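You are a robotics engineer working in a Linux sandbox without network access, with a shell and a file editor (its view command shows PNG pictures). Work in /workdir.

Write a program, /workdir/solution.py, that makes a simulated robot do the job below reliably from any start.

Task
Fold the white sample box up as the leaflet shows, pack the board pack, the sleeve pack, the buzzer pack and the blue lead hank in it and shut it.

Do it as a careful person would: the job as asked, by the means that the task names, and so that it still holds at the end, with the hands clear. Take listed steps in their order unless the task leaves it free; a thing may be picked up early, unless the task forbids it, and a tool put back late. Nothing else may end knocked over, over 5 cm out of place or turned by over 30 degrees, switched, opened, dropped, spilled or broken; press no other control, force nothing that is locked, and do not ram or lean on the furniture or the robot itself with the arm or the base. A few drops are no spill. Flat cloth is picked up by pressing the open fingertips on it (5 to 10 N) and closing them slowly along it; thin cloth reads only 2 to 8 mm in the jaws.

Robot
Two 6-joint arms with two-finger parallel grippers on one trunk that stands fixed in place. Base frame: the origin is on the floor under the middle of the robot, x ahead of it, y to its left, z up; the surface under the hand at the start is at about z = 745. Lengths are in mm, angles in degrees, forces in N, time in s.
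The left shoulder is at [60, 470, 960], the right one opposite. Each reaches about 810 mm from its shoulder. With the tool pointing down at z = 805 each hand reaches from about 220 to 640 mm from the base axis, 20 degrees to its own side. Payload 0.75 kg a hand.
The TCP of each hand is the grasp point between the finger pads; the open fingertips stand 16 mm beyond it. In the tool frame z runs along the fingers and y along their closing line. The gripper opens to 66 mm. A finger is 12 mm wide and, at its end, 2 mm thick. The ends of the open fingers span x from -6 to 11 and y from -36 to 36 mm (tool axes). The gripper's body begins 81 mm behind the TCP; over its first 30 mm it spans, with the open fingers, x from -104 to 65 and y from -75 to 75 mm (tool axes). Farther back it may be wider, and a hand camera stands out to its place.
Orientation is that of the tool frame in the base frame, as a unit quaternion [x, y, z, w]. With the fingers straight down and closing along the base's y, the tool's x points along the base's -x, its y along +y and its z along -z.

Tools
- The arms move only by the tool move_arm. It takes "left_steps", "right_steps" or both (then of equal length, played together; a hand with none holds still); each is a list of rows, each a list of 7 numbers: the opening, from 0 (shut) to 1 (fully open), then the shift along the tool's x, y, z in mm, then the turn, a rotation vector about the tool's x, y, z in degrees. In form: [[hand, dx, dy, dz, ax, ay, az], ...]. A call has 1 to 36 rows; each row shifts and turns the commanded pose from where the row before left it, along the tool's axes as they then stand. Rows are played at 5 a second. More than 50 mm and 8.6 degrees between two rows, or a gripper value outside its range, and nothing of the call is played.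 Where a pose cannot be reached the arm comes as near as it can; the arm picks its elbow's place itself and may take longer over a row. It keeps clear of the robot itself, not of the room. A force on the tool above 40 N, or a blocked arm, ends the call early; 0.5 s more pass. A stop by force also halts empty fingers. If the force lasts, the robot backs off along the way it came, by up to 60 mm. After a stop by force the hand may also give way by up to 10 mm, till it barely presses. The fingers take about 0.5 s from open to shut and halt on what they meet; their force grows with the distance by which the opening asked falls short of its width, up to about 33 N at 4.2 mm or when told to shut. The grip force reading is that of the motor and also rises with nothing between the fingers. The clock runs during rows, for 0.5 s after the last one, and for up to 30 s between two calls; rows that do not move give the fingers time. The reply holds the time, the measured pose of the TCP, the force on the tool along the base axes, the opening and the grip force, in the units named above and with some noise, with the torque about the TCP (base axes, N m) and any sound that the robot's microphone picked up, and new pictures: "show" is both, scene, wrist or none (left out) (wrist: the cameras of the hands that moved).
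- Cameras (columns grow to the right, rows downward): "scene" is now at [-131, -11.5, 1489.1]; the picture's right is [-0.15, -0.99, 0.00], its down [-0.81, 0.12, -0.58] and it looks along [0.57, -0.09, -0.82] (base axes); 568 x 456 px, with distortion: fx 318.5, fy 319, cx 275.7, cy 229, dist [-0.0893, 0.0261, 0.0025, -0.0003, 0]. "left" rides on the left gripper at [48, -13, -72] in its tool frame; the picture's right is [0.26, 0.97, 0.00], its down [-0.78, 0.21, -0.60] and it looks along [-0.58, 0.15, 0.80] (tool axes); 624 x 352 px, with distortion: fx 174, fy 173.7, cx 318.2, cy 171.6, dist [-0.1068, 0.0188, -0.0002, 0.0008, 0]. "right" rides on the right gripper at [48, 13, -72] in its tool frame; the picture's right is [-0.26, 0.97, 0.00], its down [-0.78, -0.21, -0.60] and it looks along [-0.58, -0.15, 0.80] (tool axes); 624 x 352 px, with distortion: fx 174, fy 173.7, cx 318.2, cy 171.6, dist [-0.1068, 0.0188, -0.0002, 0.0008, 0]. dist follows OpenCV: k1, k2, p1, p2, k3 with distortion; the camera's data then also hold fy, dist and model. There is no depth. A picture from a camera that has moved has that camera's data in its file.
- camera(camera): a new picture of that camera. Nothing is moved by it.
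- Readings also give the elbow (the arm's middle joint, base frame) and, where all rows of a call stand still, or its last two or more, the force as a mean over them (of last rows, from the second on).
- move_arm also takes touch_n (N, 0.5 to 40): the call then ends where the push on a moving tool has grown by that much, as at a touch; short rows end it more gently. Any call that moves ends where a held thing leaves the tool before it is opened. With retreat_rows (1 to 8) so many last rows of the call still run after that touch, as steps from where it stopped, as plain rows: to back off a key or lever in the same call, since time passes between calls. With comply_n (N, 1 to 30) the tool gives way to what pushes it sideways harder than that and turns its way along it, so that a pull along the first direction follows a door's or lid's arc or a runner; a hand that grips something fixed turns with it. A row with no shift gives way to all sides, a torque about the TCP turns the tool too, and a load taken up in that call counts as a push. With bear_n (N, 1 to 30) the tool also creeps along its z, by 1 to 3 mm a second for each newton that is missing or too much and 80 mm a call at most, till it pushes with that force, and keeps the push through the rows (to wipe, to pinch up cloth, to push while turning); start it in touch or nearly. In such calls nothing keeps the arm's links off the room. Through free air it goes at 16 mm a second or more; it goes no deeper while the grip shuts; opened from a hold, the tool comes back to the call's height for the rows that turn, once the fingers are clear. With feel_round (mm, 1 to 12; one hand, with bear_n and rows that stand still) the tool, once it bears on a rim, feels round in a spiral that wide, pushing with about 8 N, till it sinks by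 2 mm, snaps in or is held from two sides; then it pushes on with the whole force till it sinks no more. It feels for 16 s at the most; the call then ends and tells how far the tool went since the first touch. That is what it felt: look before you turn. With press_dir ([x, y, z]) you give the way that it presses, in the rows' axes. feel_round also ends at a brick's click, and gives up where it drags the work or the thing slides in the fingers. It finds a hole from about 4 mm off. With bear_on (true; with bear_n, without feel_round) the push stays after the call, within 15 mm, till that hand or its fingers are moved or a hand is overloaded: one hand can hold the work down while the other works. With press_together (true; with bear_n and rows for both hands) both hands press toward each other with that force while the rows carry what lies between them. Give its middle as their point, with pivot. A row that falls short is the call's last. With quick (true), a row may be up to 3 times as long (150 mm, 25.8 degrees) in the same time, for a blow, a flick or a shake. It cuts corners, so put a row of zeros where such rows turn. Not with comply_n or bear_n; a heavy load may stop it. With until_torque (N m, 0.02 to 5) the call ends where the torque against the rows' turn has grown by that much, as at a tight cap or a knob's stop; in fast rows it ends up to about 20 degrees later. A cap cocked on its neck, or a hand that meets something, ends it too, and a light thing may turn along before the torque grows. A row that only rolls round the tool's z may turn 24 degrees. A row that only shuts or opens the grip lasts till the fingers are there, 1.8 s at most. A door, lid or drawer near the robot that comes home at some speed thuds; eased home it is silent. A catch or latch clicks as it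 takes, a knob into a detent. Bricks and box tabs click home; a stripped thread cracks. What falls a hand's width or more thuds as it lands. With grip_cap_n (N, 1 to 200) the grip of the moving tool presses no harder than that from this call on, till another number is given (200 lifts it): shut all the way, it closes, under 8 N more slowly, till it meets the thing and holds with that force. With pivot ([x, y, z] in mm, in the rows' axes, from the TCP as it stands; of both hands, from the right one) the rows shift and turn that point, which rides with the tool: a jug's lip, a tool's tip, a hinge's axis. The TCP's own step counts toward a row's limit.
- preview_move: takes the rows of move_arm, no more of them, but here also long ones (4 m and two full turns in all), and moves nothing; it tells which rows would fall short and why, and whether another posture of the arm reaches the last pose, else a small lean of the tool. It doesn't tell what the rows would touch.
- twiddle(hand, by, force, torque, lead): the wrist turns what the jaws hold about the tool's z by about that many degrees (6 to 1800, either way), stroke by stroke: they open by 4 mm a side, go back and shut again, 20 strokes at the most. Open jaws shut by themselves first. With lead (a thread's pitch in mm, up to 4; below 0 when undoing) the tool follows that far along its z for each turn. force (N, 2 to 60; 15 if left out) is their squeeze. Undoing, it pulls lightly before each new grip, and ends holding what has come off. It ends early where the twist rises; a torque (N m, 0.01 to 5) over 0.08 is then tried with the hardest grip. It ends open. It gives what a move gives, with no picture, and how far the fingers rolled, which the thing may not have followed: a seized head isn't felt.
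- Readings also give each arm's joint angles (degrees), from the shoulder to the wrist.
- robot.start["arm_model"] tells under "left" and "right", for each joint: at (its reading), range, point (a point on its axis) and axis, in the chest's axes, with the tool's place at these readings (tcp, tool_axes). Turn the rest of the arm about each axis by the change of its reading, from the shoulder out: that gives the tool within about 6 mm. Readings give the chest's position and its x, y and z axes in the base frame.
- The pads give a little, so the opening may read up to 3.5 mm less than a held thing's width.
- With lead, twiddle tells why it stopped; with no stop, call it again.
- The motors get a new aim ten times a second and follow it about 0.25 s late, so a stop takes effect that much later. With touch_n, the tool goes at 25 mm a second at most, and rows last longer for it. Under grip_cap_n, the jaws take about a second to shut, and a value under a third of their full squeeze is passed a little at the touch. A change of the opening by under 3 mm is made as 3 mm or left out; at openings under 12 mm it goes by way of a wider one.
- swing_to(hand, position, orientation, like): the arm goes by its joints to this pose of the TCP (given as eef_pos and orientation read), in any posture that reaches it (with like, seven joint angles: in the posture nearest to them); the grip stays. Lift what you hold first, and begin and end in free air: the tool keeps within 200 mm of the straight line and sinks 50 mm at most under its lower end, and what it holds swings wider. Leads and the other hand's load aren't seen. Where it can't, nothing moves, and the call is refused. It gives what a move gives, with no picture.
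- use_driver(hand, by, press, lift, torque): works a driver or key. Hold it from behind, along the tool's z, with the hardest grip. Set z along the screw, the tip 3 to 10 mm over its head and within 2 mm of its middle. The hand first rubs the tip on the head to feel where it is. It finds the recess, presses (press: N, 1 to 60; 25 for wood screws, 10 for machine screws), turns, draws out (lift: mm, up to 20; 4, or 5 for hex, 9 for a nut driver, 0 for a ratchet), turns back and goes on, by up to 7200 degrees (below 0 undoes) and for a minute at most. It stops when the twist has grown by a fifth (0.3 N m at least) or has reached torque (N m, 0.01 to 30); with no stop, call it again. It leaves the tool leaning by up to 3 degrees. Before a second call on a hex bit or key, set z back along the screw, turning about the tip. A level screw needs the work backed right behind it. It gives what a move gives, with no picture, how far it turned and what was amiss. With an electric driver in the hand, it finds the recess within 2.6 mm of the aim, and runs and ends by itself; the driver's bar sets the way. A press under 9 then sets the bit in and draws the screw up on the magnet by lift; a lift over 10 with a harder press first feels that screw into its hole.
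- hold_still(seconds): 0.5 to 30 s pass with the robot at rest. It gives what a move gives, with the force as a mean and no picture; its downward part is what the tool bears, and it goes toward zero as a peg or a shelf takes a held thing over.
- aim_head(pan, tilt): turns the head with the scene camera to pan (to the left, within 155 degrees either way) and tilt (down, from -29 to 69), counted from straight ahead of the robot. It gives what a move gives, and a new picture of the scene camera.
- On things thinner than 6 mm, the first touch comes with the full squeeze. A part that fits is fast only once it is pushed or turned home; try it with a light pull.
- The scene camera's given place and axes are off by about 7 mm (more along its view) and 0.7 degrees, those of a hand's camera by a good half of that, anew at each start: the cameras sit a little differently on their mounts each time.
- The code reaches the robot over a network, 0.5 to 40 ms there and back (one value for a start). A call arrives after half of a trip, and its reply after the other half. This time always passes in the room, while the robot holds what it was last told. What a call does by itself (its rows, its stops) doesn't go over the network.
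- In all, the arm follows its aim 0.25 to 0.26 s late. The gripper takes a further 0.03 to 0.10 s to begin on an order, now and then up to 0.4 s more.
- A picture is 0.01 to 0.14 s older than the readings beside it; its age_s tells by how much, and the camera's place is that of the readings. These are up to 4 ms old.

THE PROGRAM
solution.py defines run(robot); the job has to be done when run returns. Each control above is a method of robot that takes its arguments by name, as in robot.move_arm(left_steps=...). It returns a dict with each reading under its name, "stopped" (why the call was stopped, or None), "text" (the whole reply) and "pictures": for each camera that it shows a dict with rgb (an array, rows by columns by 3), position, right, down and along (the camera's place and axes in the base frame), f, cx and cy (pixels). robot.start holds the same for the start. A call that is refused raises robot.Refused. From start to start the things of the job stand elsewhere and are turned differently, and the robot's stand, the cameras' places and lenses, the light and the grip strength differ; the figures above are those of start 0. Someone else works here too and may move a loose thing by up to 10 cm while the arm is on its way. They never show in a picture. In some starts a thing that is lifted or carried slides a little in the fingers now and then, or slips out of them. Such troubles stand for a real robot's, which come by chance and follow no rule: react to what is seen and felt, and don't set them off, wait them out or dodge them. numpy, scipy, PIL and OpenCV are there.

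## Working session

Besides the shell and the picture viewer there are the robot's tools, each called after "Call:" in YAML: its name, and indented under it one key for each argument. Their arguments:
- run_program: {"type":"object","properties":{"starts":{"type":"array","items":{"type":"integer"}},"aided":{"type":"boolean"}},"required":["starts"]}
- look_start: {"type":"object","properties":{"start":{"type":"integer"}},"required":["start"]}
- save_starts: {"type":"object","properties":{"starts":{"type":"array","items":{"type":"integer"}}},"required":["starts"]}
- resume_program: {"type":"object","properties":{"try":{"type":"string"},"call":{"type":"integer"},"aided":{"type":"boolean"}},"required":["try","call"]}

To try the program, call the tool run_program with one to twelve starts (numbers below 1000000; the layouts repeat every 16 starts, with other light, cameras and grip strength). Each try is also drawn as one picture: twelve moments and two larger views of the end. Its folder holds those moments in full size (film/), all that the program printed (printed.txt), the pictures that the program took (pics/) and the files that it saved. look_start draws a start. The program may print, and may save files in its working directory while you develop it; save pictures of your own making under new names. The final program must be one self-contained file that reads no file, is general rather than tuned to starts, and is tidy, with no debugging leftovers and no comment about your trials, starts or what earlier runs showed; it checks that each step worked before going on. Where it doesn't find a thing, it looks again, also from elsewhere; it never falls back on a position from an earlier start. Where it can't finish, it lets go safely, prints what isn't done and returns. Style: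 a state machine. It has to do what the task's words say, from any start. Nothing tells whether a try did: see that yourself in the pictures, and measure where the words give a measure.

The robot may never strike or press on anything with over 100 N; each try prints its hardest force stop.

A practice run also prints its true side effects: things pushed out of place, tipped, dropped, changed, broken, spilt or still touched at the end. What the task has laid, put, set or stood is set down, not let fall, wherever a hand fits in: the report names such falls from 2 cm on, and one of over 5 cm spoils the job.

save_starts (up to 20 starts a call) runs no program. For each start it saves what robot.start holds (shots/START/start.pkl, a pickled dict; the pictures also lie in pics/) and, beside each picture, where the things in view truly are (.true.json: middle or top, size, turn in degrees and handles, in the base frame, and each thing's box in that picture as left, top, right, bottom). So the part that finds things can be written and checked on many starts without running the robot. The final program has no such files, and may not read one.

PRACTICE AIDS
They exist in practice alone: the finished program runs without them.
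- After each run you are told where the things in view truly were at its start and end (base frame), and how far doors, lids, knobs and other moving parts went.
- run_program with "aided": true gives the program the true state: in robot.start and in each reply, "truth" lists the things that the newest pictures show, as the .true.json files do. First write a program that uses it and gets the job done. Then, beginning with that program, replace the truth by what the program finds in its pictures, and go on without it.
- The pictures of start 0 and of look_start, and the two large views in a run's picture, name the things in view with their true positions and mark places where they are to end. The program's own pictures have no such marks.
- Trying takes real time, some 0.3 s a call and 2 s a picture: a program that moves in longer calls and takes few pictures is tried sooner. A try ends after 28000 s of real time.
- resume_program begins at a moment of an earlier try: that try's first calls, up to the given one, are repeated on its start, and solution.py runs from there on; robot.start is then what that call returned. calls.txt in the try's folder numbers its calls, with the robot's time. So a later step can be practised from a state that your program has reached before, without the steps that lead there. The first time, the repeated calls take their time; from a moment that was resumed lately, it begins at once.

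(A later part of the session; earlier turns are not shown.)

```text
truly, at the start (base frame, mm): white sample box middle [397.0, 111.0, 746.0], turned 10.0 degrees; board pack middle [413.0, -224.0, 755.0], turned -66.0 degrees; white sample box inside top [397.0, 112.0, 748.0], turned 10.0 degrees; sleeve pack middle [294.0, -170.0, 754.0], turned -55.0 degrees; buzzer pack middle [607.0, -235.0, 754.0], turned 80.0 degrees; blue lead hank middle [438.0, -137.0, 755.0], turned 149.0 degrees; white sample box inner wall middle [426.0, -49.0, 746.0], turned to -0.0 degrees (shut 90.0, open 0.0); white sample box wall top middle [421.0, -21.0, 746.0], turned to -0.0 degrees (shut 90.0, open 0.0); white sample box left side middle [287.0, 90.0, 746.0], turned to -0.0 degrees (shut 90.0, open 0.0); white sample box left front ear middle [306.0, -13.0, 746.0], turned to -0.0 degrees (shut 90.0, open 0.0); white sample box front wall middle [416.0, 8.0, 746.0], turned to -0.0 degrees (shut 90.0, open 0.0); white sample box left back ear middle [268.0, 193.0, 746.0], turned to 0.0 degrees (shut 90.0, open 0.0); white sample box back wall middle [378.0, 214.0, 746.0], turned to -0.0 degrees (shut 90.0, open 0.0); white sample box right front ear middle [526.0, 28.0, 746.0], turned to -0.0 degrees (shut 90.0, open 0.0); white sample box left lid wing middle [260.0, 296.0, 746.0], turned to 0.0 degrees (shut 90.0, open 0.0); white sample box right side middle [507.0, 131.0, 746.0], turned to -0.0 degrees (shut 90.0, open 0.0)
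truly, at the end (base frame, mm): white sample box middle [377.0, -18.0, 746.0], turned 0.0 degrees; board pack middle [412.0, 12.0, 758.0], turned -1.0 degrees; white sample box inside top [377.0, -17.0, 748.0], turned 0.0 degrees; sleeve pack middle [340.0, 10.0, 757.0], turned 0.0 degrees; blue lead hank middle [344.0, -44.0, 758.0], turned -179.0 degrees; white sample box wall top middle [376.0, -94.0, 798.0], turned to 88.6 degrees (shut 90.0, open 0.0); white sample box left front ear middle [319.0, -94.0, 772.0], turned to 89.6 degrees (shut 90.0, open 0.0); white sample box front wall middle [376.0, -98.0, 772.0], turned to 89.4 degrees (shut 90.0, open 0.0); white sample box inner wall middle [376.0, -91.0, 773.0], turned to 90.6 degrees (shut 90.0, open 0.0); white sample box left back ear middle [319.0, 58.0, 772.0], turned to 89.5 degrees (shut 90.0, open 0.0); white sample box back wall middle [377.0, 62.0, 772.0], turned to 87.7 degrees (shut 90.0, open 0.0); white sample box right back ear middle [435.0, 57.0, 772.0], turned to 89.5 degrees (shut 90.0, open 0.0)
truly, parts that move: white sample box inner wall turns from 90 (shut) to 0 (open) degrees: -0 at the start, -0 to 109.8 on the way, 90.6 at the end; white sample box wall top turns from 90 (shut) to 0 (open) degrees: -0 at the start, -0.2 to 90 on the way, 88.6 at the end; white sample box left side turns from 90 (shut) to 0 (open) degrees: -0 at the start, -0 to 152.6 on the way, 89.6 at the end; white sample box left front ear turns from 90 (shut) to 0 (open) degrees: -0 at the start, -45.7 to 143.3 on the way, 89.6 at the end; white sample box front wall turns from 90 (shut) to 0 (open) degrees: -0 at the start, -2.8 to 90 on the way, 89.4 at the end; white sample box left back ear turns from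 90 (shut) to 0 (open) degrees: 0 at the start, -46.1 to 144.2 on the way, 89.5 at the end; white sample box back wall turns from 90 (shut) to 0 (open) degrees: -0 at the start, -1 to 90.5 on the way, 87.7 at the end; white sample box right front ear turns from 90 (shut) to 0 (open) degrees: -0 at the start, -55 to 147.6 on the way, 89.6 at the end

start 310010: the program ran to its end; ended at 861 s after 342 calls; force stops 0; side effects: none; picture: runs/092_start310010/film.png
truly, at the start (base frame, mm): white sample box middle [417.0, 162.0, 746.0], turned 22.0 degrees; board pack middle [594.0, -79.0, 755.0], turned -6.0 degrees; white sample box inside top [417.0, 164.0, 748.0], turned 22.0 degrees; sleeve pack middle [418.0, -106.0, 754.0], turned -114.0 degrees; buzzer pack middle [575.0, -7.0, 754.0], turned 1.0 degrees; blue lead hank middle [501.0, -101.0, 755.0], turned -120.0 degrees; white sample box right back ear middle [482.0, 301.0, 746.0], turned to 0.0 degrees (shut 90.0, open 0.0); white sample box back wall middle [378.0, 259.0, 746.0], turned to -0.0 degrees (shut 90.0, open 0.0); white sample box right side middle [521.0, 204.0, 746.0], turned to -0.0 degrees (shut 90.0, open 0.0); white sample box left front ear middle [353.0, 23.0, 746.0], turned to -0.0 degrees (shut 90.0, open 0.0); white sample box right lid wing middle [433.0, 393.0, 746.0], turned to 0.0 degrees (shut 90.0, open 0.0); white sample box lid middle [340.0, 352.0, 746.0], turned to -0.0 degrees (shut 90.0, open 0.0); white sample box inner wall middle [478.0, 12.0, 746.0], turned to -0.0 degrees (shut 90.0, open 0.0); white sample box left back ear middle [274.0, 217.0, 746.0], turned to 0.0 degrees (shut 90.0, open 0.0); white sample box right front ear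 middle [561.0, 107.0, 746.0], turned to -0.0 degrees (shut 90.0, open 0.0); white sample box wall top middle [468.0, 38.0, 746.0], turned to -0.0 degrees (shut 90.0, open 0.0)
truly, at the end (base frame, mm): white sample box middle [374.0, -13.0, 746.0], turned 0.0 degrees; board pack middle [404.0, 18.0, 758.0], turned 1.0 degrees; white sample box inside top [374.0, -11.0, 748.0], turned 0.0 degrees; buzzer pack middle [414.0, -36.0, 757.0], turned 3.0 degrees; blue lead hank middle [343.0, -38.0, 758.0], turned -179.0 degrees; white sample box wall top middle [374.0, -89.0, 798.0], turned to 90.5 degrees (shut 90.0, open 0.0); white sample box left front ear middle [316.0, -89.0, 772.0], turned to 89.6 degrees (shut 90.0, open 0.0); white sample box front wall middle [374.0, -92.0, 772.0], turned to 89.4 degrees (shut 90.0, open 0.0); white sample box inner wall middle [374.0, -85.0, 772.0], turned to 88.7 degrees (shut 90.0, open 0.0); white sample box left back ear middle [315.0, 63.0, 772.0], turned to 89.5 degrees (shut 90.0, open 0.0); white sample box back wall middle [373.0, 67.0, 772.0], turned to 88.0 degrees (shut 90.0, open 0.0); white sample box right back ear middle [431.0, 63.0, 772.0], turned to 89.5 degrees (shut 90.0, open 0.0)
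truly, parts that move: white sample box right back ear turns from 90 (shut) to 0 (open) degrees: 0 at the start, -44.2 to 146.7 on the way, 89.5 at the end; white sample box back wall turns from 90 (shut) to 0 (open) degrees: -0 at the start, -1 to 90.5 on the way, 88 at the end; white sample box right side turns from 90 (shut) to 0 (open) degrees: -0 at the start, -0 to 150.6 on the way, 90.1 at the end; white sample box left front ear turns from 90 (shut) to 0 (open) degrees: -0 at the start, -55.6 to 142.6 on the way, 89.6 at the end; white sample box right lid wing turns from 90 (shut) to 0 (open) degrees: 0 at the start, 0 to 155.7 on the way, 92.8 at the end; white sample box lid turns from 90 (shut) to 0 (open) degrees: -0 at the start, -1.1 to 94.1 on the way, 94.1 at the end; white sample box inner wall turns from 90 (shut) to 0 (open) degrees: -0 at the start, -0 to 111.2 on the way, 88.7 at the end; white sample box left back ear turns from 90 (shut) to 0 (open) degrees: 0 at the start, -55.6 to 145.3 on the way, 89.5 at the end

start 320011: the program ran to its end; ended at 831 s after 321 calls; force stops 0; side effects: none; picture: runs/092_start320011/film.png
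truly, at the start (base frame, mm): white sample box middle [311.0, 161.0, 746.0], turned -6.0 degrees; board pack middle [300.0, -140.0, 755.0], turned -152.0 degrees; white sample box inside top [311.0, 163.0, 748.0], turned -6.0 degrees; sleeve pack middle [296.0, -253.0, 754.0], turned -88.0 degrees; buzzer pack middle [500.0, -18.0, 754.0], turned 178.0 degrees; blue lead hank middle [473.0, -139.0, 755.0], turned -177.0 degrees; white sample box front wall middle [300.0, 57.0, 746.0], turned to -0.0 degrees (shut 90.0, open 0.0); white sample box right side middle [422.0, 149.0, 746.0], turned to -0.0 degrees (shut 90.0, open 0.0); white sample box wall top middle [297.0, 28.0, 746.0], turned to -0.0 degrees (shut 90.0, open 0.0); white sample box right front ear middle [411.0, 45.0, 746.0], turned to -0.0 degrees (shut 90.0, open 0.0); white sample box inner wall middle [294.0, 0.0, 746.0], turned to -0.0 degrees (shut 90.0, open 0.0); white sample box back wall middle [322.0, 265.0, 746.0], turned to -0.0 degrees (shut 90.0, open 0.0); white sample box left side middle [199.0, 173.0, 746.0], turned to -0.0 degrees (shut 90.0, open 0.0); white sample box left front ear middle [188.0, 68.0, 746.0], turned to -0.0 degrees (shut 90.0, open 0.0); white sample box right back ear middle [433.0, 253.0, 746.0], turned to 0.0 degrees (shut 90.0, open 0.0); white sample box left back ear middle [211.0, 277.0, 746.0], turned to 0.0 degrees (shut 90.0, open 0.0)
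truly, at the end (base frame, mm): white sample box middle [372.0, -31.0, 746.0], turned -2.0 degrees; board pack middle [405.0, -4.0, 758.0], turned 178.0 degrees; white sample box inside top [372.0, -29.0, 748.0], turned -2.0 degrees; sleeve pack middle [336.0, -3.0, 757.0], turned -3.0 degrees; buzzer pack middle [409.0, -58.0, 757.0], turned 177.0 degrees; blue lead hank middle [338.0, -58.0, 758.0], turned 178.0 degrees; white sample box wall top middle [370.0, -107.0, 798.0], turned to 88.5 degrees (shut 90.0, open 0.0); white sample box left front ear middle [313.0, -105.0, 772.0], turned to 89.6 degrees (shut 90.0, open 0.0); white sample box front wall middle [370.0, -110.0, 772.0], turned to 89.4 degrees (shut 90.0, open 0.0); white sample box inner wall middle [370.0, -103.0, 773.0], turned to 90.6 degrees (shut 90.0, open 0.0); white sample box left back ear middle [317.0, 47.0, 772.0], turned to 89.5 degrees (shut 90.0, open 0.0); white sample box back wall middle [375.0, 49.0, 772.0], turned to 87.7 degrees (shut 90.0, open 0.0)
truly, parts that move: white sample box front wall turns from 90 (shut) to 0 (open) degrees: -0 at the start, -2.8 to 90.5 on the way, 89.4 at the end; white sample box right side turns from 90 (shut) to 0 (open) degrees: -0 at the start, -0 to 152.2 on the way, 90.1 at the end; white sample box wall top turns from 90 (shut) to 0 (open) degrees: -0 at the start, -0.2 to 90.8 on the way, 88.5 at the end; white sample box right front ear turns from 90 (shut) to 0 (open) degrees: -0 at the start, -50 to 149.1 on the way, 89.6 at the end; white sample box inner wall turns from 90 (shut) to 0 (open) degrees: -0 at the start, -0 to 111.1 on the way, 90.6 at the end; white sample box back wall turns from 90 (shut) to 0 (open) degrees: -0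 at the start, -1 to 90.5 on the way, 87.7 at the end; white sample box left side turns from 90 (shut) to 0 (open) degrees: -0 at the start, -0 to 152.6 on the way, 89.6 at the end; white sample box left front ear turns from 90 (shut) to 0 (open) degrees: -0 at the start, -45.6 to 142.9 on the way, 89.6 at the end
```

```bash
cd /workdir; ls runs/092_start200000 runs/092_start200000/film; ls runs/092_start200000/pics | grep png | tail -22 | tr '\n' ' '; echo; tail -30 runs/092_start200000/calls.txt | cut -c1-120; for d in runs/092_*; do echo $d: $(cat $d/printed.txt | cut -c1-100); done; ls dev
```

```text
runs/092_start200000:
calls.txt
film
film.png
pics
printed.txt
solution.py

runs/092_start200000/film:
00_0s.png
01_52s.png
02_85s.png
03_143s.png
04_208s.png
05_364s.png
06_584s.png
07_624s.png
08_679s.png
09_721s.png
10_791s.png
11_868s.png
304_scene.png 305_scene.png 307_scene.png 311_right.png 320_scene.png 323_right.png 328_scene.png 332_right.png 334_right.png 339_scene.png 343_right.png 344_right.png 346_right.png 351_scene.png 355_right.png 357_right.png 362_scene.png 366_right.png 367_scene.png 369_right.png 371_scene.png 387_scene.png 
315 770.5 s camera
316 776.4 s move_arm
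317 777.9 s move_arm
318 780.6 s move_arm
319 784.6 s move_arm
320 784.6 s camera
321 786.6 s move_arm
322 788.1 s move_arm
323 790.7 s move_arm
324 790.7 s camera
325 791.0 s camera
326 794.1 s move_arm
327 794.1 s camera
328 796.1 s move_arm
329 796.1 s camera
330 801.1 s move_arm
331 803.0 s move_arm
332 807.6 s move_arm
333 808.8 s move_arm
334 813.1 s move_arm
335 816.5 s move_arm
336 819.0 s move_arm
337 820.9 s move_arm
338 823.5 s move_arm
339 849.0 s hold_still
340 850.9 s move_arm
341 853.2 s move_arm
342 856.6 s move_arm
343 867.1 s hold_still
344 868.1 s aim_head
runs/092_start200000:
runs/092_start210001:
runs/092_start220002:
runs/092_start230003:
runs/092_start240004:
runs/092_start260005: sides: a move ended early: stopped in row 15 (left hand): the force on the tool passed its limit at
runs/092_start270006:
runs/092_start280007:
runs/092_start290008:
runs/092_start300009:
runs/092_start310010:
runs/092_start320011:
__pycache__
arm.py
built_ctx12a.py
built_ctx14a.py
calib.py
cam.py
dryrun.py
ed.py
errs.py
ev.py
exp20.py
exp23.py
exp25.py
exp31.py
exp37.py
exp38.py
fin.py
fit1.py
fit2.py
fit3.py
forces.py
gs.py
h.py
h_old.py
inb.py
jumps.py
kin.py
lg.sh
margins.py
obs2.pkl
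ops.py
ov.py
pk.py
pk2.py
pk_tb.py
plot.py
rims.py
rims2.py
rims3.py
rl.sh
stat1.py
stub.py
stub_borrow.py
t1.py
t10.py
t11.py
t12.py
t13.py
t14.py
t15.py
t2.py
t3.py
t4.py
t5.py
t6.py
t7.py
t8.py
t9.py
tb.py
views.pkl
vis.py
wg.sh
```

```bash
cd /workdir && cat > dev/ends.py <<'EOF'
"""ends.py RUN: for each start, the last open-box scene picture and the final one, cropped."""
import sys, glob, re, cv2, numpy as np
run = sys.argv[1]
tiles = []
for d in sorted(glob.glob(f'/workdir/runs/{run}_*')):
    sc = sorted(glob.glob(d + '/pics/*_scene.png'))
    pair = []
    for f in (sc[-3], sc[-1]):
        im = cv2.imread(f)
        im = im[195:365, 190:400]
        pair.append(cv2.resize(im, None, fx=1.25, fy=1.25, interpolation=cv2.INTER_CUBIC))
    t = np.hstack(pair)
    cv2.putText(t, d.split('start')[-1], (4, 16), 0, 0.55, (0, 0, 255), 2)
    tiles.append(t)
while len(tiles) % 3: tiles.append(np.zeros_like(tiles[0]))
cv2.imwrite('/tmp/e.png', np.vstack([np.hstack(tiles[i:i + 3]) for i in range(0, len(tiles), 3)]))
EOF
python3 dev/ends.py 092
```

```text
(no output)
```

View /tmp/e.png

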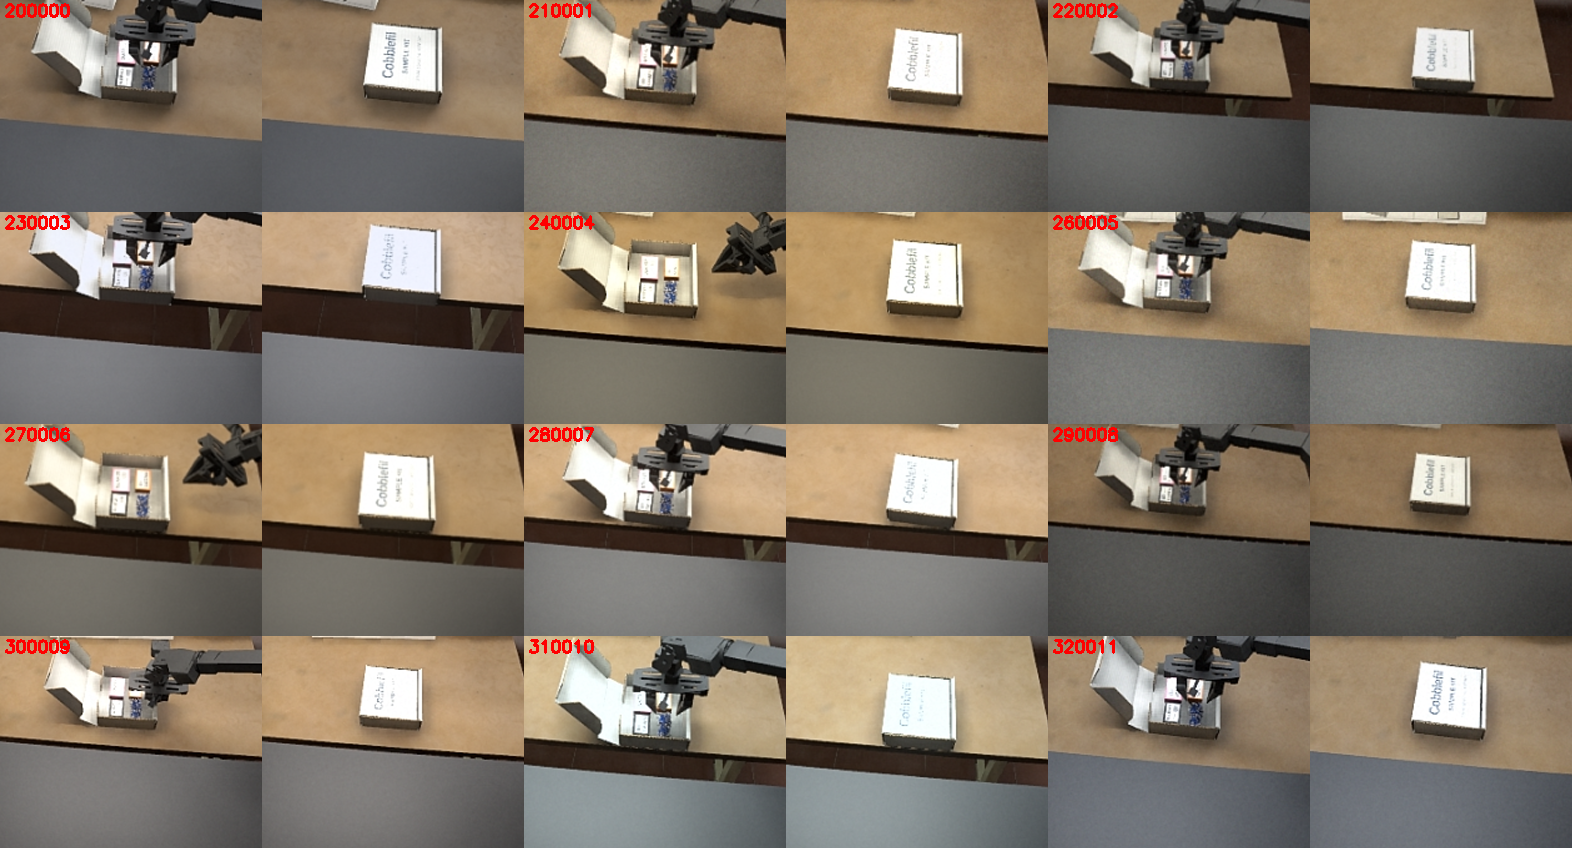

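Call:
run_program:
  starts: [330012,340013,350014,360015,410012,420013,430014,440015,510000,520003,530005,540009]

```text
start 330012: the program ran to its end; ended at 921 s after 362 calls; force stops 3, the hardest at 40 N; side effects: none; picture: runs/093_start330012/film.png
truly, at the start (base frame, mm): white sample box middle [400.0, 238.0, 746.0], turned -30.0 degrees; board pack middle [374.0, -273.0, 755.0], turned -55.0 degrees; white sample box inside top [401.0, 239.0, 748.0], turned -30.0 degrees; sleeve pack middle [303.0, -136.0, 754.0], turned 107.0 degrees; buzzer pack middle [630.0, -167.0, 754.0], turned 74.0 degrees; blue lead hank middle [383.0, -21.0, 755.0], turned 103.0 degrees; white sample box front wall middle [347.0, 147.0, 746.0], turned to -0.0 degrees (shut 90.0, open 0.0); white sample box wall top middle [332.0, 122.0, 746.0], turned to -0.0 degrees (shut 90.0, open 0.0); white sample box left side middle [303.0, 294.0, 746.0], turned to -0.0 degrees (shut 90.0, open 0.0); white sample box left front ear middle [250.0, 204.0, 746.0], turned to -0.0 degrees (shut 90.0, open 0.0); white sample box inner wall middle [318.0, 98.0, 746.0], turned to -0.0 degrees (shut 90.0, open 0.0); white sample box right side middle [497.0, 181.0, 746.0], turned to 0.0 degrees (shut 90.0, open 0.0); white sample box right front ear middle [444.0, 90.0, 746.0], turned to -0.0 degrees (shut 90.0, open 0.0); white sample box back wall middle [453.0, 328.0, 746.0], turned to -0.0 degrees (shut 90.0, open 0.0); white sample box left back ear middle [356.0, 384.0, 746.0], turned to 0.0 degrees (shut 90.0, open 0.0); white sample box right back ear middle [550.0, 271.0, 746.0], turned to 0.0 degrees (shut 90.0, open 0.0)
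truly, at the end (base frame, mm): white sample box middle [377.0, -27.0, 746.0], turned -1.0 degrees; board pack middle [413.0, 5.0, 758.0], turned -2.0 degrees; white sample box inside top [377.0, -26.0, 748.0], turned -1.0 degrees; sleeve pack middle [343.0, 4.0, 757.0], turned 178.0 degrees; buzzer pack middle [413.0, -51.0, 757.0], turned -2.0 degrees; blue lead hank middle [341.0, -55.0, 758.0], turned 179.0 degrees; white sample box wall top middle [376.0, -103.0, 798.0], turned to 90.1 degrees (shut 90.0, open 0.0); white sample box left front ear middle [318.0, -102.0, 772.0], turned to 89.6 degrees (shut 90.0, open 0.0); white sample box front wall middle [375.0, -107.0, 772.0], turned to 89.4 degrees (shut 90.0, open 0.0); white sample box inner wall middle [376.0, -100.0, 772.0], turned to 89.1 degrees (shut 90.0, open 0.0); white sample box lid flap middle [376.0, -95.0, 774.0], turned to 86.4 degrees (shut 90.0, open 0.0); white sample box left back ear middle [320.0, 50.0, 772.0], turned to 89.4 degrees (shut 90.0, open 0.0); white sample box back wall middle [378.0, 53.0, 772.0], turned to 87.6 degrees (shut 90.0, open 0.0)
truly, parts that move: white sample box front wall turns from 90 (shut) to 0 (open) degrees: -0 at the start, -2.3 to 90.2 on the way, 89.4 at the end; white sample box wall top turns from 90 (shut) to 0 (open) degrees: -0 at the start, -0.2 to 90.4 on the way, 90.1 at the end; white sample box left side turns from 90 (shut) to 0 (open) degrees: -0 at the start, -0 to 153.9 on the way, 89.6 at the end; white sample box left front ear turns from 90 (shut) to 0 (open) degrees: -0 at the start, -56.1 to 140.6 on the way, 89.6 at the end; white sample box inner wall turns from 90 (shut) to 0 (open) degrees: -0 at the start, -0 to 114.5 on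 the way, 89.1 at the end; white sample box right side turns from 90 (shut) to 0 (open) degrees: 0 at the start, 0 to 149.6 on the way, 89.7 at the end; white sample box right front ear turns from 90 (shut) to 0 (open) degrees: -0 at the start, -40.3 to 146.2 on the way, 89.6 at the end; white sample box back wall turns from 90 (shut) to 0 (open) degrees: -0 at the start, -1.1 to 90.5 on the way, 87.6 at the end
sides: a move ended early: stopped in row 7 (left hand): the force on the tool passed its limit at 40 N (the readings are from after the stop); the commanded pose is now the measured one
sides: the left hand missed the left side
sides: a move ended early: stopped in row 11 (left hand): the force on the tool passed its limit at 40 N (the readings are from after the stop); the commanded pose is now the measured one

start 340013: the program ran to its end; ended at 874 s after 339 calls; force stops 0; side effects: none; picture: runs/093_start340013/film.png
truly, at the start (base frame, mm): white sample box middle [486.0, 340.0, 746.0], turned 13.0 degrees; board pack middle [460.0, -228.0, 755.0], turned 62.0 degrees; white sample box inside top [486.0, 341.0, 748.0], turned 13.0 degrees; sleeve pack middle [437.0, 85.0, 754.0], turned 168.0 degrees; buzzer pack middle [609.0, -79.0, 754.0], turned 88.0 degrees; blue lead hank middle [470.0, -88.0, 755.0], turned -127.0 degrees; white sample box left front ear middle [401.0, 212.0, 746.0], turned to -0.0 degrees (shut 90.0, open 0.0); white sample box left side middle [377.0, 314.0, 746.0], turned to 0.0 degrees (shut 90.0, open 0.0); white sample box inner wall middle [523.0, 182.0, 746.0], turned to -0.0 degrees (shut 90.0, open 0.0); white sample box wall top middle [517.0, 210.0, 746.0], turned to -0.0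 degrees (shut 90.0, open 0.0); white sample box front wall middle [510.0, 238.0, 746.0], turned to -0.0 degrees (shut 90.0, open 0.0); white sample box left back ear middle [353.0, 416.0, 746.0], turned to 0.0 degrees (shut 90.0, open 0.0)
truly, at the end (base frame, mm): white sample box middle [409.0, -25.0, 746.0], turned -1.0 degrees; board pack middle [438.0, 6.0, 758.0], turned 0.0 degrees; white sample box inside top [409.0, -23.0, 748.0], turned -1.0 degrees; sleeve pack middle [373.0, 4.0, 757.0], turned 178.0 degrees; buzzer pack middle [448.0, -50.0, 757.0], turned -1.0 degrees; blue lead hank middle [375.0, -51.0, 758.0], turned 180.0 degrees; white sample box wall top middle [408.0, -101.0, 798.0], turned to 90.3 degrees (shut 90.0, open 0.0); white sample box left front ear middle [350.0, -100.0, 772.0], turned to 89.6 degrees (shut 90.0, open 0.0); white sample box front wall middle [408.0, -104.0, 772.0], turned to 89.4 degrees (shut 90.0, open 0.0); white sample box inner wall middle [408.0, -97.0, 772.0], turned to 88.9 degrees (shut 90.0, open 0.0); white sample box left back ear middle [352.0, 52.0, 772.0], turned to 89.5 degrees (shut 90.0, open 0.0); white sample box back wall middle [410.0, 55.0, 772.0], turned to 87.6 degrees (shut 90.0, open 0.0)
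truly, parts that move: white sample box left front ear turns from 90 (shut) to 0 (open) degrees: -0 at the start, -60.7 to 142.7 on the way, 89.6 at the end; white sample box left side turns from 90 (shut) to 0 (open) degrees: 0 at the start, 0 to 155.3 on the way, 89.9 at the end; white sample box inner wall turns from 90 (shut) to 0 (open) degrees: -0 at the start, -0 to 110.6 on the way, 88.9 at the end; white sample box wall top turns from 90 (shut) to 0 (open) degrees: -0 at the start, -0.2 to 90.8 on the way, 90.3 at the end; white sample box front wall turns from 90 (shut) to 0 (open) degrees: -0 at the start, -1.7 to 90.3 on the way, 89.4 at the end; white sample box left back ear turns from 90 (shut) to 0 (open) degrees: 0 at the start, -60.7 to 144.4 on the way, 89.5 at the end; white sample box left lid wing turns from 90 (shut) to 0 (open) degrees: 0 at the start, 0 to 155.8 on the way, 92.7 at the end; white sample box back wall turns from 90 (shut) to 0 (open) degrees: -0 at the start, -1.5 to 90.5 on the way, 87.6 at the end

start 350014: the program ran to its end; ended at 846 s after 328 calls; force stops 0; side effects: none; picture: runs/093_start350014/film.png
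truly, at the start (base frame, mm): white sample box middle [408.0, 213.0, 746.0], turned 19.0 degrees; board pack middle [346.0, -65.0, 755.0], turned 40.0 degrees; white sample box inside top [407.0, 214.0, 748.0], turned 19.0 degrees; sleeve pack middle [315.0, -219.0, 754.0], turned 60.0 degrees; buzzer pack middle [470.0, -30.0, 754.0], turned -132.0 degrees; blue lead hank middle [409.0, -230.0, 755.0], turned -105.0 degrees; white sample box front wall middle [441.0, 113.0, 746.0], turned to -0.0 degrees (shut 90.0, open 0.0); white sample box left side middle [301.0, 176.0, 746.0], turned to -0.0 degrees (shut 90.0, open 0.0); white sample box left front ear middle [336.0, 77.0, 746.0], turned to -0.0 degrees (shut 90.0, open 0.0); white sample box wall top middle [451.0, 86.0, 746.0], turned to -0.0 degrees (shut 90.0, open 0.0); white sample box inner wall middle [460.0, 59.0, 746.0], turned to -0.0 degrees (shut 90.0, open 0.0); white sample box back wall middle [374.0, 312.0, 746.0], turned to -0.0 degrees (shut 90.0, open 0.0); white sample box right side middle [514.0, 249.0, 746.0], turned to -0.0 degrees (shut 90.0, open 0.0); white sample box right front ear middle [548.0, 149.0, 746.0], turned to -0.0 degrees (shut 90.0, open 0.0); white sample box left back ear middle [268.0, 275.0, 746.0], turned to 0.0 degrees (shut 90.0, open 0.0); white sample box right back ear middle [480.0, 348.0, 746.0], turned to 0.0 degrees (shut 90.0, open 0.0)
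truly, at the end (base frame, mm): white sample box middle [379.0, -17.0, 746.0], turned 0.0 degrees; board pack middle [407.0, 10.0, 758.0], turned -1.0 degrees; white sample box inside top [379.0, -16.0, 748.0], turned 0.0 degrees; sleeve pack middle [341.0, 14.0, 757.0], turned 1.0 degrees; buzzer pack middle [418.0, -43.0, 757.0], turned -178.0 degrees; blue lead hank middle [346.0, -42.0, 758.0], turned 179.0 degrees; white sample box wall top middle [378.0, -93.0, 798.0], turned to 89.7 degrees (shut 90.0, open 0.0); white sample box left front ear middle [321.0, -93.0, 772.0], turned to 89.6 degrees (shut 90.0, open 0.0); white sample box front wall middle [378.0, -97.0, 772.0], turned to 89.4 degrees (shut 90.0, open 0.0); white sample box inner wall middle [378.0, -89.0, 772.0], turned to 89.5 degrees (shut 90.0, open 0.0); white sample box right front ear middle [435.0, -93.0, 772.0], turned to 89.6 degrees (shut 90.0, open 0.0); white sample box left back ear middle [321.0, 59.0, 772.0], turned to 89.5 degrees (shut 90.0, open 0.0); white sample box back wall middle [379.0, 63.0, 772.0], turned to 87.7 degrees (shut 90.0, open 0.0); leaflet middle [668.0, 285.0, 878.0], turned -82.0 degrees; white sample box right back ear middle [437.0, 58.0, 772.0], turned to 89.5 degrees (shut 90.0, open 0.0)
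truly, parts that move: white sample box front wall turns from 90 (shut) to 0 (open) degrees: -0 at the start, -3 to 90.1 on the way, 89.4 at the end; white sample box left side turns from 90 (shut) to 0 (open) degrees: -0 at the start, -0 to 153.6 on the way, 89.7 at the end; white sample box left front ear turns from 90 (shut) to 0 (open) degrees: -0 at the start, -55 to 143 on the way, 89.6 at the end; white sample box wall top turns from 90 (shut) to 0 (open) degrees: -0 at the start, -0.2 to 90 on the way, 89.7 at the end; white sample box inner wall turns from 90 (shut) to 0 (open) degrees: -0 at the start, -0 to 109.9 on the way, 89.5 at the end; white sample box back wall turns from 90 (shut) to 0 (open) degrees: -0 at the start, -0.9 to 90.5 on the way, 87.7 at the end; white sample box right side turns from 90 (shut) to 0 (open) degrees: -0 at the start, -0 to 152.6 on the way, 90.2 at the end; white sample box right front ear turns from 90 (shut) to 0 (open) degrees: -0 at the start, -51.4 to 148.7 on the way, 89.6 at the end

start 360015: the program ran to its end; ended at 852 s after 333 calls; force stops 0; side effects: none; picture: runs/093_start360015/film.png
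truly, at the start (base frame, mm): white sample box middle [452.0, 112.0, 746.0], turned 4.0 degrees; board pack middle [315.0, -329.0, 755.0], turned 121.0 degrees; white sample box inside top [452.0, 114.0, 748.0], turned 4.0 degrees; sleeve pack middle [332.0, -136.0, 754.0], turned 131.0 degrees; buzzer pack middle [436.0, -151.0, 754.0], turned -129.0 degrees; blue lead hank middle [548.0, -141.0, 755.0], turned 2.0 degrees; white sample box left front ear middle [347.0, 1.0, 746.0], turned to -0.0 degrees (shut 90.0, open 0.0); white sample box left side middle [340.0, 105.0, 746.0], turned to 0.0 degrees (shut 90.0, open 0.0); white sample box front wall middle [459.0, 8.0, 746.0], turned to -0.0 degrees (shut 90.0, open 0.0); white sample box left back ear middle [334.0, 209.0, 746.0], turned to 0.0 degrees (shut 90.0, open 0.0); white sample box wall top middle [461.0, -21.0, 746.0], turned to -0.0 degrees (shut 90.0, open 0.0); white sample box inner wall middle [462.0, -49.0, 746.0], turned to -0.0 degrees (shut 90.0, open 0.0); white sample box back wall middle [446.0, 217.0, 746.0], turned to -0.0 degrees (shut 90.0, open 0.0); white sample box left lid wing middle [338.0, 313.0, 746.0], turned to 0.0 degrees (shut 90.0, open 0.0); white sample box right front ear middle [571.0, 15.0, 746.0], turned to -0.0 degrees (shut 90.0, open 0.0); white sample box right side middle [564.0, 120.0, 746.0], turned to 0.0 degrees (shut 90.0, open 0.0)
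truly, at the end (base frame, mm): white sample box middle [377.0, -23.0, 746.0], turned 0.0 degrees; board pack middle [411.0, 8.0, 758.0], turned 180.0 degrees; white sample box inside top [377.0, -22.0, 748.0], turned 0.0 degrees; sleeve pack middle [342.0, 6.0, 757.0], turned -180.0 degrees; buzzer pack middle [418.0, -46.0, 757.0], turned -178.0 degrees; blue lead hank middle [346.0, -49.0, 758.0], turned 1.0 degrees; white sample box wall top middle [378.0, -99.0, 797.0], turned to 90.7 degrees (shut 90.0, open 0.0); white sample box left front ear middle [320.0, -99.0, 772.0], turned to 89.6 degrees (shut 90.0, open 0.0); white sample box front wall middle [378.0, -103.0, 772.0], turned to 89.4 degrees (shut 90.0, open 0.0); white sample box inner wall middle [378.0, -95.0, 772.0], turned to 88.5 degrees (shut 90.0, open 0.0); white sample box left back ear middle [319.0, 52.0, 772.0], turned to 89.5 degrees (shut 90.0, open 0.0); white sample box back wall middle [377.0, 57.0, 772.0], turned to 87.7 degrees (shut 90.0, open 0.0)
truly, parts that move: white sample box left front ear turns from 90 (shut) to 0 (open) degrees: -0 at the start, -57.2 to 143.3 on the way, 89.6 at the end; white sample box left side turns from 90 (shut) to 0 (open) degrees: 0 at the start, 0 to 154.2 on the way, 89.7 at the end; white sample box front wall turns from 90 (shut) to 0 (open) degrees: -0 at the start, -1.8 to 90.3 on the way, 89.4 at the end; white sample box left back ear turns from 90 (shut) to 0 (open) degrees: 0 at the start, -57.2 to 143.7 on the way, 89.5 at the end; white sample box wall top turns from 90 (shut) to 0 (open) degrees: -0 at the start, -0.2 to 91 on the way, 90.7 at the end; white sample box inner wall turns from 90 (shut) to 0 (open) degrees: -0 at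 the start, -0 to 110.5 on the way, 88.5 at the end; white sample box back wall turns from 90 (shut) to 0 (open) degrees: -0 at the start, -0.5 to 90.5 on the way, 87.7 at the end; white sample box left lid wing turns from 90 (shut) to 0 (open) degrees: 0 at the start, 0 to 157.9 on the way, 92.8 at the end

start 410012: the program ran to its end; ended at 843 s after 319 calls; force stops 1, the hardest at 40 N; side effects: none; picture: runs/093_start410012/film.png
truly, at the start (base frame, mm): white sample box middle [400.0, 238.0, 746.0], turned -30.0 degrees; board pack middle [374.0, -273.0, 755.0], turned -55.0 degrees; white sample box inside top [401.0, 239.0, 748.0], turned -30.0 degrees; sleeve pack middle [303.0, -136.0, 754.0], turned 107.0 degrees; buzzer pack middle [630.0, -167.0, 754.0], turned 74.0 degrees; blue lead hank middle [383.0, -21.0, 755.0], turned 103.0 degrees; white sample box inner wall middle [318.0, 98.0, 746.0], turned to -0.0 degrees (shut 90.0, open 0.0); white sample box wall top middle [332.0, 122.0, 746.0], turned to -0.0 degrees (shut 90.0, open 0.0); white sample box left front ear middle [250.0, 204.0, 746.0], turned to -0.0 degrees (shut 90.0, open 0.0); white sample box front wall middle [347.0, 147.0, 746.0], turned to -0.0 degrees (shut 90.0, open 0.0); white sample box left side middle [303.0, 294.0, 746.0], turned to -0.0 degrees (shut 90.0, open 0.0); white sample box right front ear middle [444.0, 90.0, 746.0], turned to -0.0 degrees (shut 90.0, open 0.0); white sample box right side middle [497.0, 181.0, 746.0], turned to 0.0 degrees (shut 90.0, open 0.0); white sample box left back ear middle [356.0, 384.0, 746.0], turned to 0.0 degrees (shut 90.0, open 0.0); white sample box back wall middle [453.0, 328.0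, 746.0], turned to -0.0 degrees (shut 90.0, open 0.0)
truly, at the end (base frame, mm): white sample box middle [374.0, -26.0, 746.0], turned -1.0 degrees; board pack middle [407.0, 5.0, 758.0], turned 0.0 degrees; white sample box inside top [374.0, -24.0, 748.0], turned -1.0 degrees; sleeve pack middle [338.0, 1.0, 757.0], turned 179.0 degrees; buzzer pack middle [413.0, -49.0, 757.0], turned -2.0 degrees; blue lead hank middle [343.0, -53.0, 758.0], turned -180.0 degrees; white sample box wall top middle [373.0, -102.0, 797.0], turned to 91.3 degrees (shut 90.0, open 0.0); white sample box left front ear middle [316.0, -101.0, 772.0], turned to 89.6 degrees (shut 90.0, open 0.0); white sample box front wall middle [373.0, -105.0, 772.0], turned to 89.4 degrees (shut 90.0, open 0.0); white sample box inner wall middle [373.0, -98.0, 772.0], turned to 87.9 degrees (shut 90.0, open 0.0); white sample box left back ear middle [317.0, 51.0, 772.0], turned to 89.5 degrees (shut 90.0, open 0.0); white sample box back wall middle [375.0, 54.0, 772.0], turned to 87.7 degrees (shut 90.0, open 0.0)
truly, parts that move: white sample box inner wall turns from 90 (shut) to 0 (open) degrees: -0 at the start, -0 to 112.6 on the way, 87.9 at the end; white sample box wall top turns from 90 (shut) to 0 (open) degrees: -0 at the start, -0.2 to 91.8 on the way, 91.3 at the end; white sample box left front ear turns from 90 (shut) to 0 (open) degrees: -0 at the start, -54.4 to 140.6 on the way, 89.6 at the end; white sample box front wall turns from 90 (shut) to 0 (open) degrees: -0 at the start, -4.5 to 90.2 on the way, 89.4 at the end; white sample box left side turns from 90 (shut) to 0 (open) degrees: -0 at the start, -0 to 153.4 on the way, 89.7 at the end; white sample box right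 front ear turns from 90 (shut) to 0 (open) degrees: -0 at the start, -34.4 to 148.8 on the way, 89.6 at the end; white sample box right side turns from 90 (shut) to 0 (open) degrees: 0 at the start, 0 to 148.2 on the way, 89.4 at the end; white sample box left back ear turns from 90 (shut) to 0 (open) degrees: 0 at the start, -54.4 to 144.4 on the way, 89.5 at the end
sides: a move ended early: stopped in row 14 (left hand): the force on the tool passed its limit at 40 N (the readings are from after the stop); the commanded pose is now the measured one

start 420013: the program ran to its end; ended at 853 s after 331 calls; force stops 0; side effects: none; picture: runs/093_start420013/film.png
truly, at the start (base frame, mm): white sample box middle [486.0, 340.0, 746.0], turned 13.0 degrees; board pack middle [460.0, -228.0, 755.0], turned 62.0 degrees; white sample box inside top [486.0, 341.0, 748.0], turned 13.0 degrees; sleeve pack middle [437.0, 85.0, 754.0], turned 168.0 degrees; buzzer pack middle [609.0, -79.0, 754.0], turned 88.0 degrees; blue lead hank middle [470.0, -88.0, 755.0], turned -127.0 degrees; white sample box left front ear middle [401.0, 212.0, 746.0], turned to -0.0 degrees (shut 90.0, open 0.0); white sample box left side middle [377.0, 314.0, 746.0], turned to 0.0 degrees (shut 90.0, open 0.0); white sample box wall top middle [517.0, 210.0, 746.0], turned to -0.0 degrees (shut 90.0, open 0.0); white sample box front wall middle [510.0, 238.0, 746.0], turned to -0.0 degrees (shut 90.0, open 0.0); white sample box inner wall middle [523.0, 182.0, 746.0], turned to -0.0 degrees (shut 90.0, open 0.0); white sample box left back ear middle [353.0, 416.0, 746.0], turned to 0.0 degrees (shut 90.0, open 0.0); white sample box right front ear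 middle [619.0, 263.0, 746.0], turned to -0.0 degrees (shut 90.0, open 0.0); white sample box back wall middle [462.0, 442.0, 746.0], turned to -0.0 degrees (shut 90.0, open 0.0); white sample box right side middle [595.0, 366.0, 746.0], turned to -0.0 degrees (shut 90.0, open 0.0); white sample box left lid wing middle [339.0, 518.0, 746.0], turned to 0.0 degrees (shut 90.0, open 0.0)
truly, at the end (base frame, mm): white sample box middle [409.0, -28.0, 746.0], turned -2.0 degrees; board pack middle [440.0, 3.0, 758.0], turned -2.0 degrees; white sample box inside top [409.0, -27.0, 748.0], turned -2.0 degrees; sleeve pack middle [374.0, 4.0, 757.0], turned 179.0 degrees; buzzer pack middle [450.0, -56.0, 757.0], turned -1.0 degrees; white sample box wall top middle [407.0, -104.0, 798.0], turned to 89.9 degrees (shut 90.0, open 0.0); white sample box left front ear middle [349.0, -103.0, 772.0], turned to 89.6 degrees (shut 90.0, open 0.0); white sample box front wall middle [407.0, -108.0, 772.0], turned to 89.4 degrees (shut 90.0, open 0.0); white sample box inner wall middle [407.0, -101.0, 772.0], turned to 89.3 degrees (shut 90.0, open 0.0); white sample box left back ear middle [353.0, 49.0, 772.0], turned to 89.5 degrees (shut 90.0, open 0.0); white sample box back wall middle [411.0, 51.0, 772.0], turned to 88.3 degrees (shut 90.0, open 0.0)
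truly, parts that move: white sample box left front ear turns from 90 (shut) to 0 (open) degrees: -0 at the start, -37 to 142.5 on the way, 89.6 at the end; white sample box left side turns from 90 (shut) to 0 (open) degrees: 0 at the start, 0 to 150.4 on the way, 89.6 at the end; white sample box wall top turns from 90 (shut) to 0 (open) degrees: -0 at the start, -0.2 to 90.2 on the way, 89.9 at the end; white sample box front wall turns from 90 (shut) to 0 (open) degrees: -0 at the start, -1.5 to 90.5 on the way, 89.4 at the end; white sample box inner wall turns from 90 (shut) to 0 (open) degrees: -0 at the start, -0 to 111.2 on the way, 89.3 at the end; white sample box left back ear turns from 90 (shut) to 0 (open) degrees: 0 at the start, -37.4 to 144.4 on the way, 89.5 at the end; white sample box right front ear turns from 90 (shut) to 0 (open) degrees: -0 at the start, -50.6 to 148 on the way, 89.6 at the end; white sample box back wall turns from 90 (shut) to 0 (open) degrees: -0 at the start, -1.2 to 90.5 on the way, 88.3 at the end

start 430014: the program ran to its end; ended at 805 s after 308 calls; force stops 0; side effects: none; picture: runs/093_start430014/film.png
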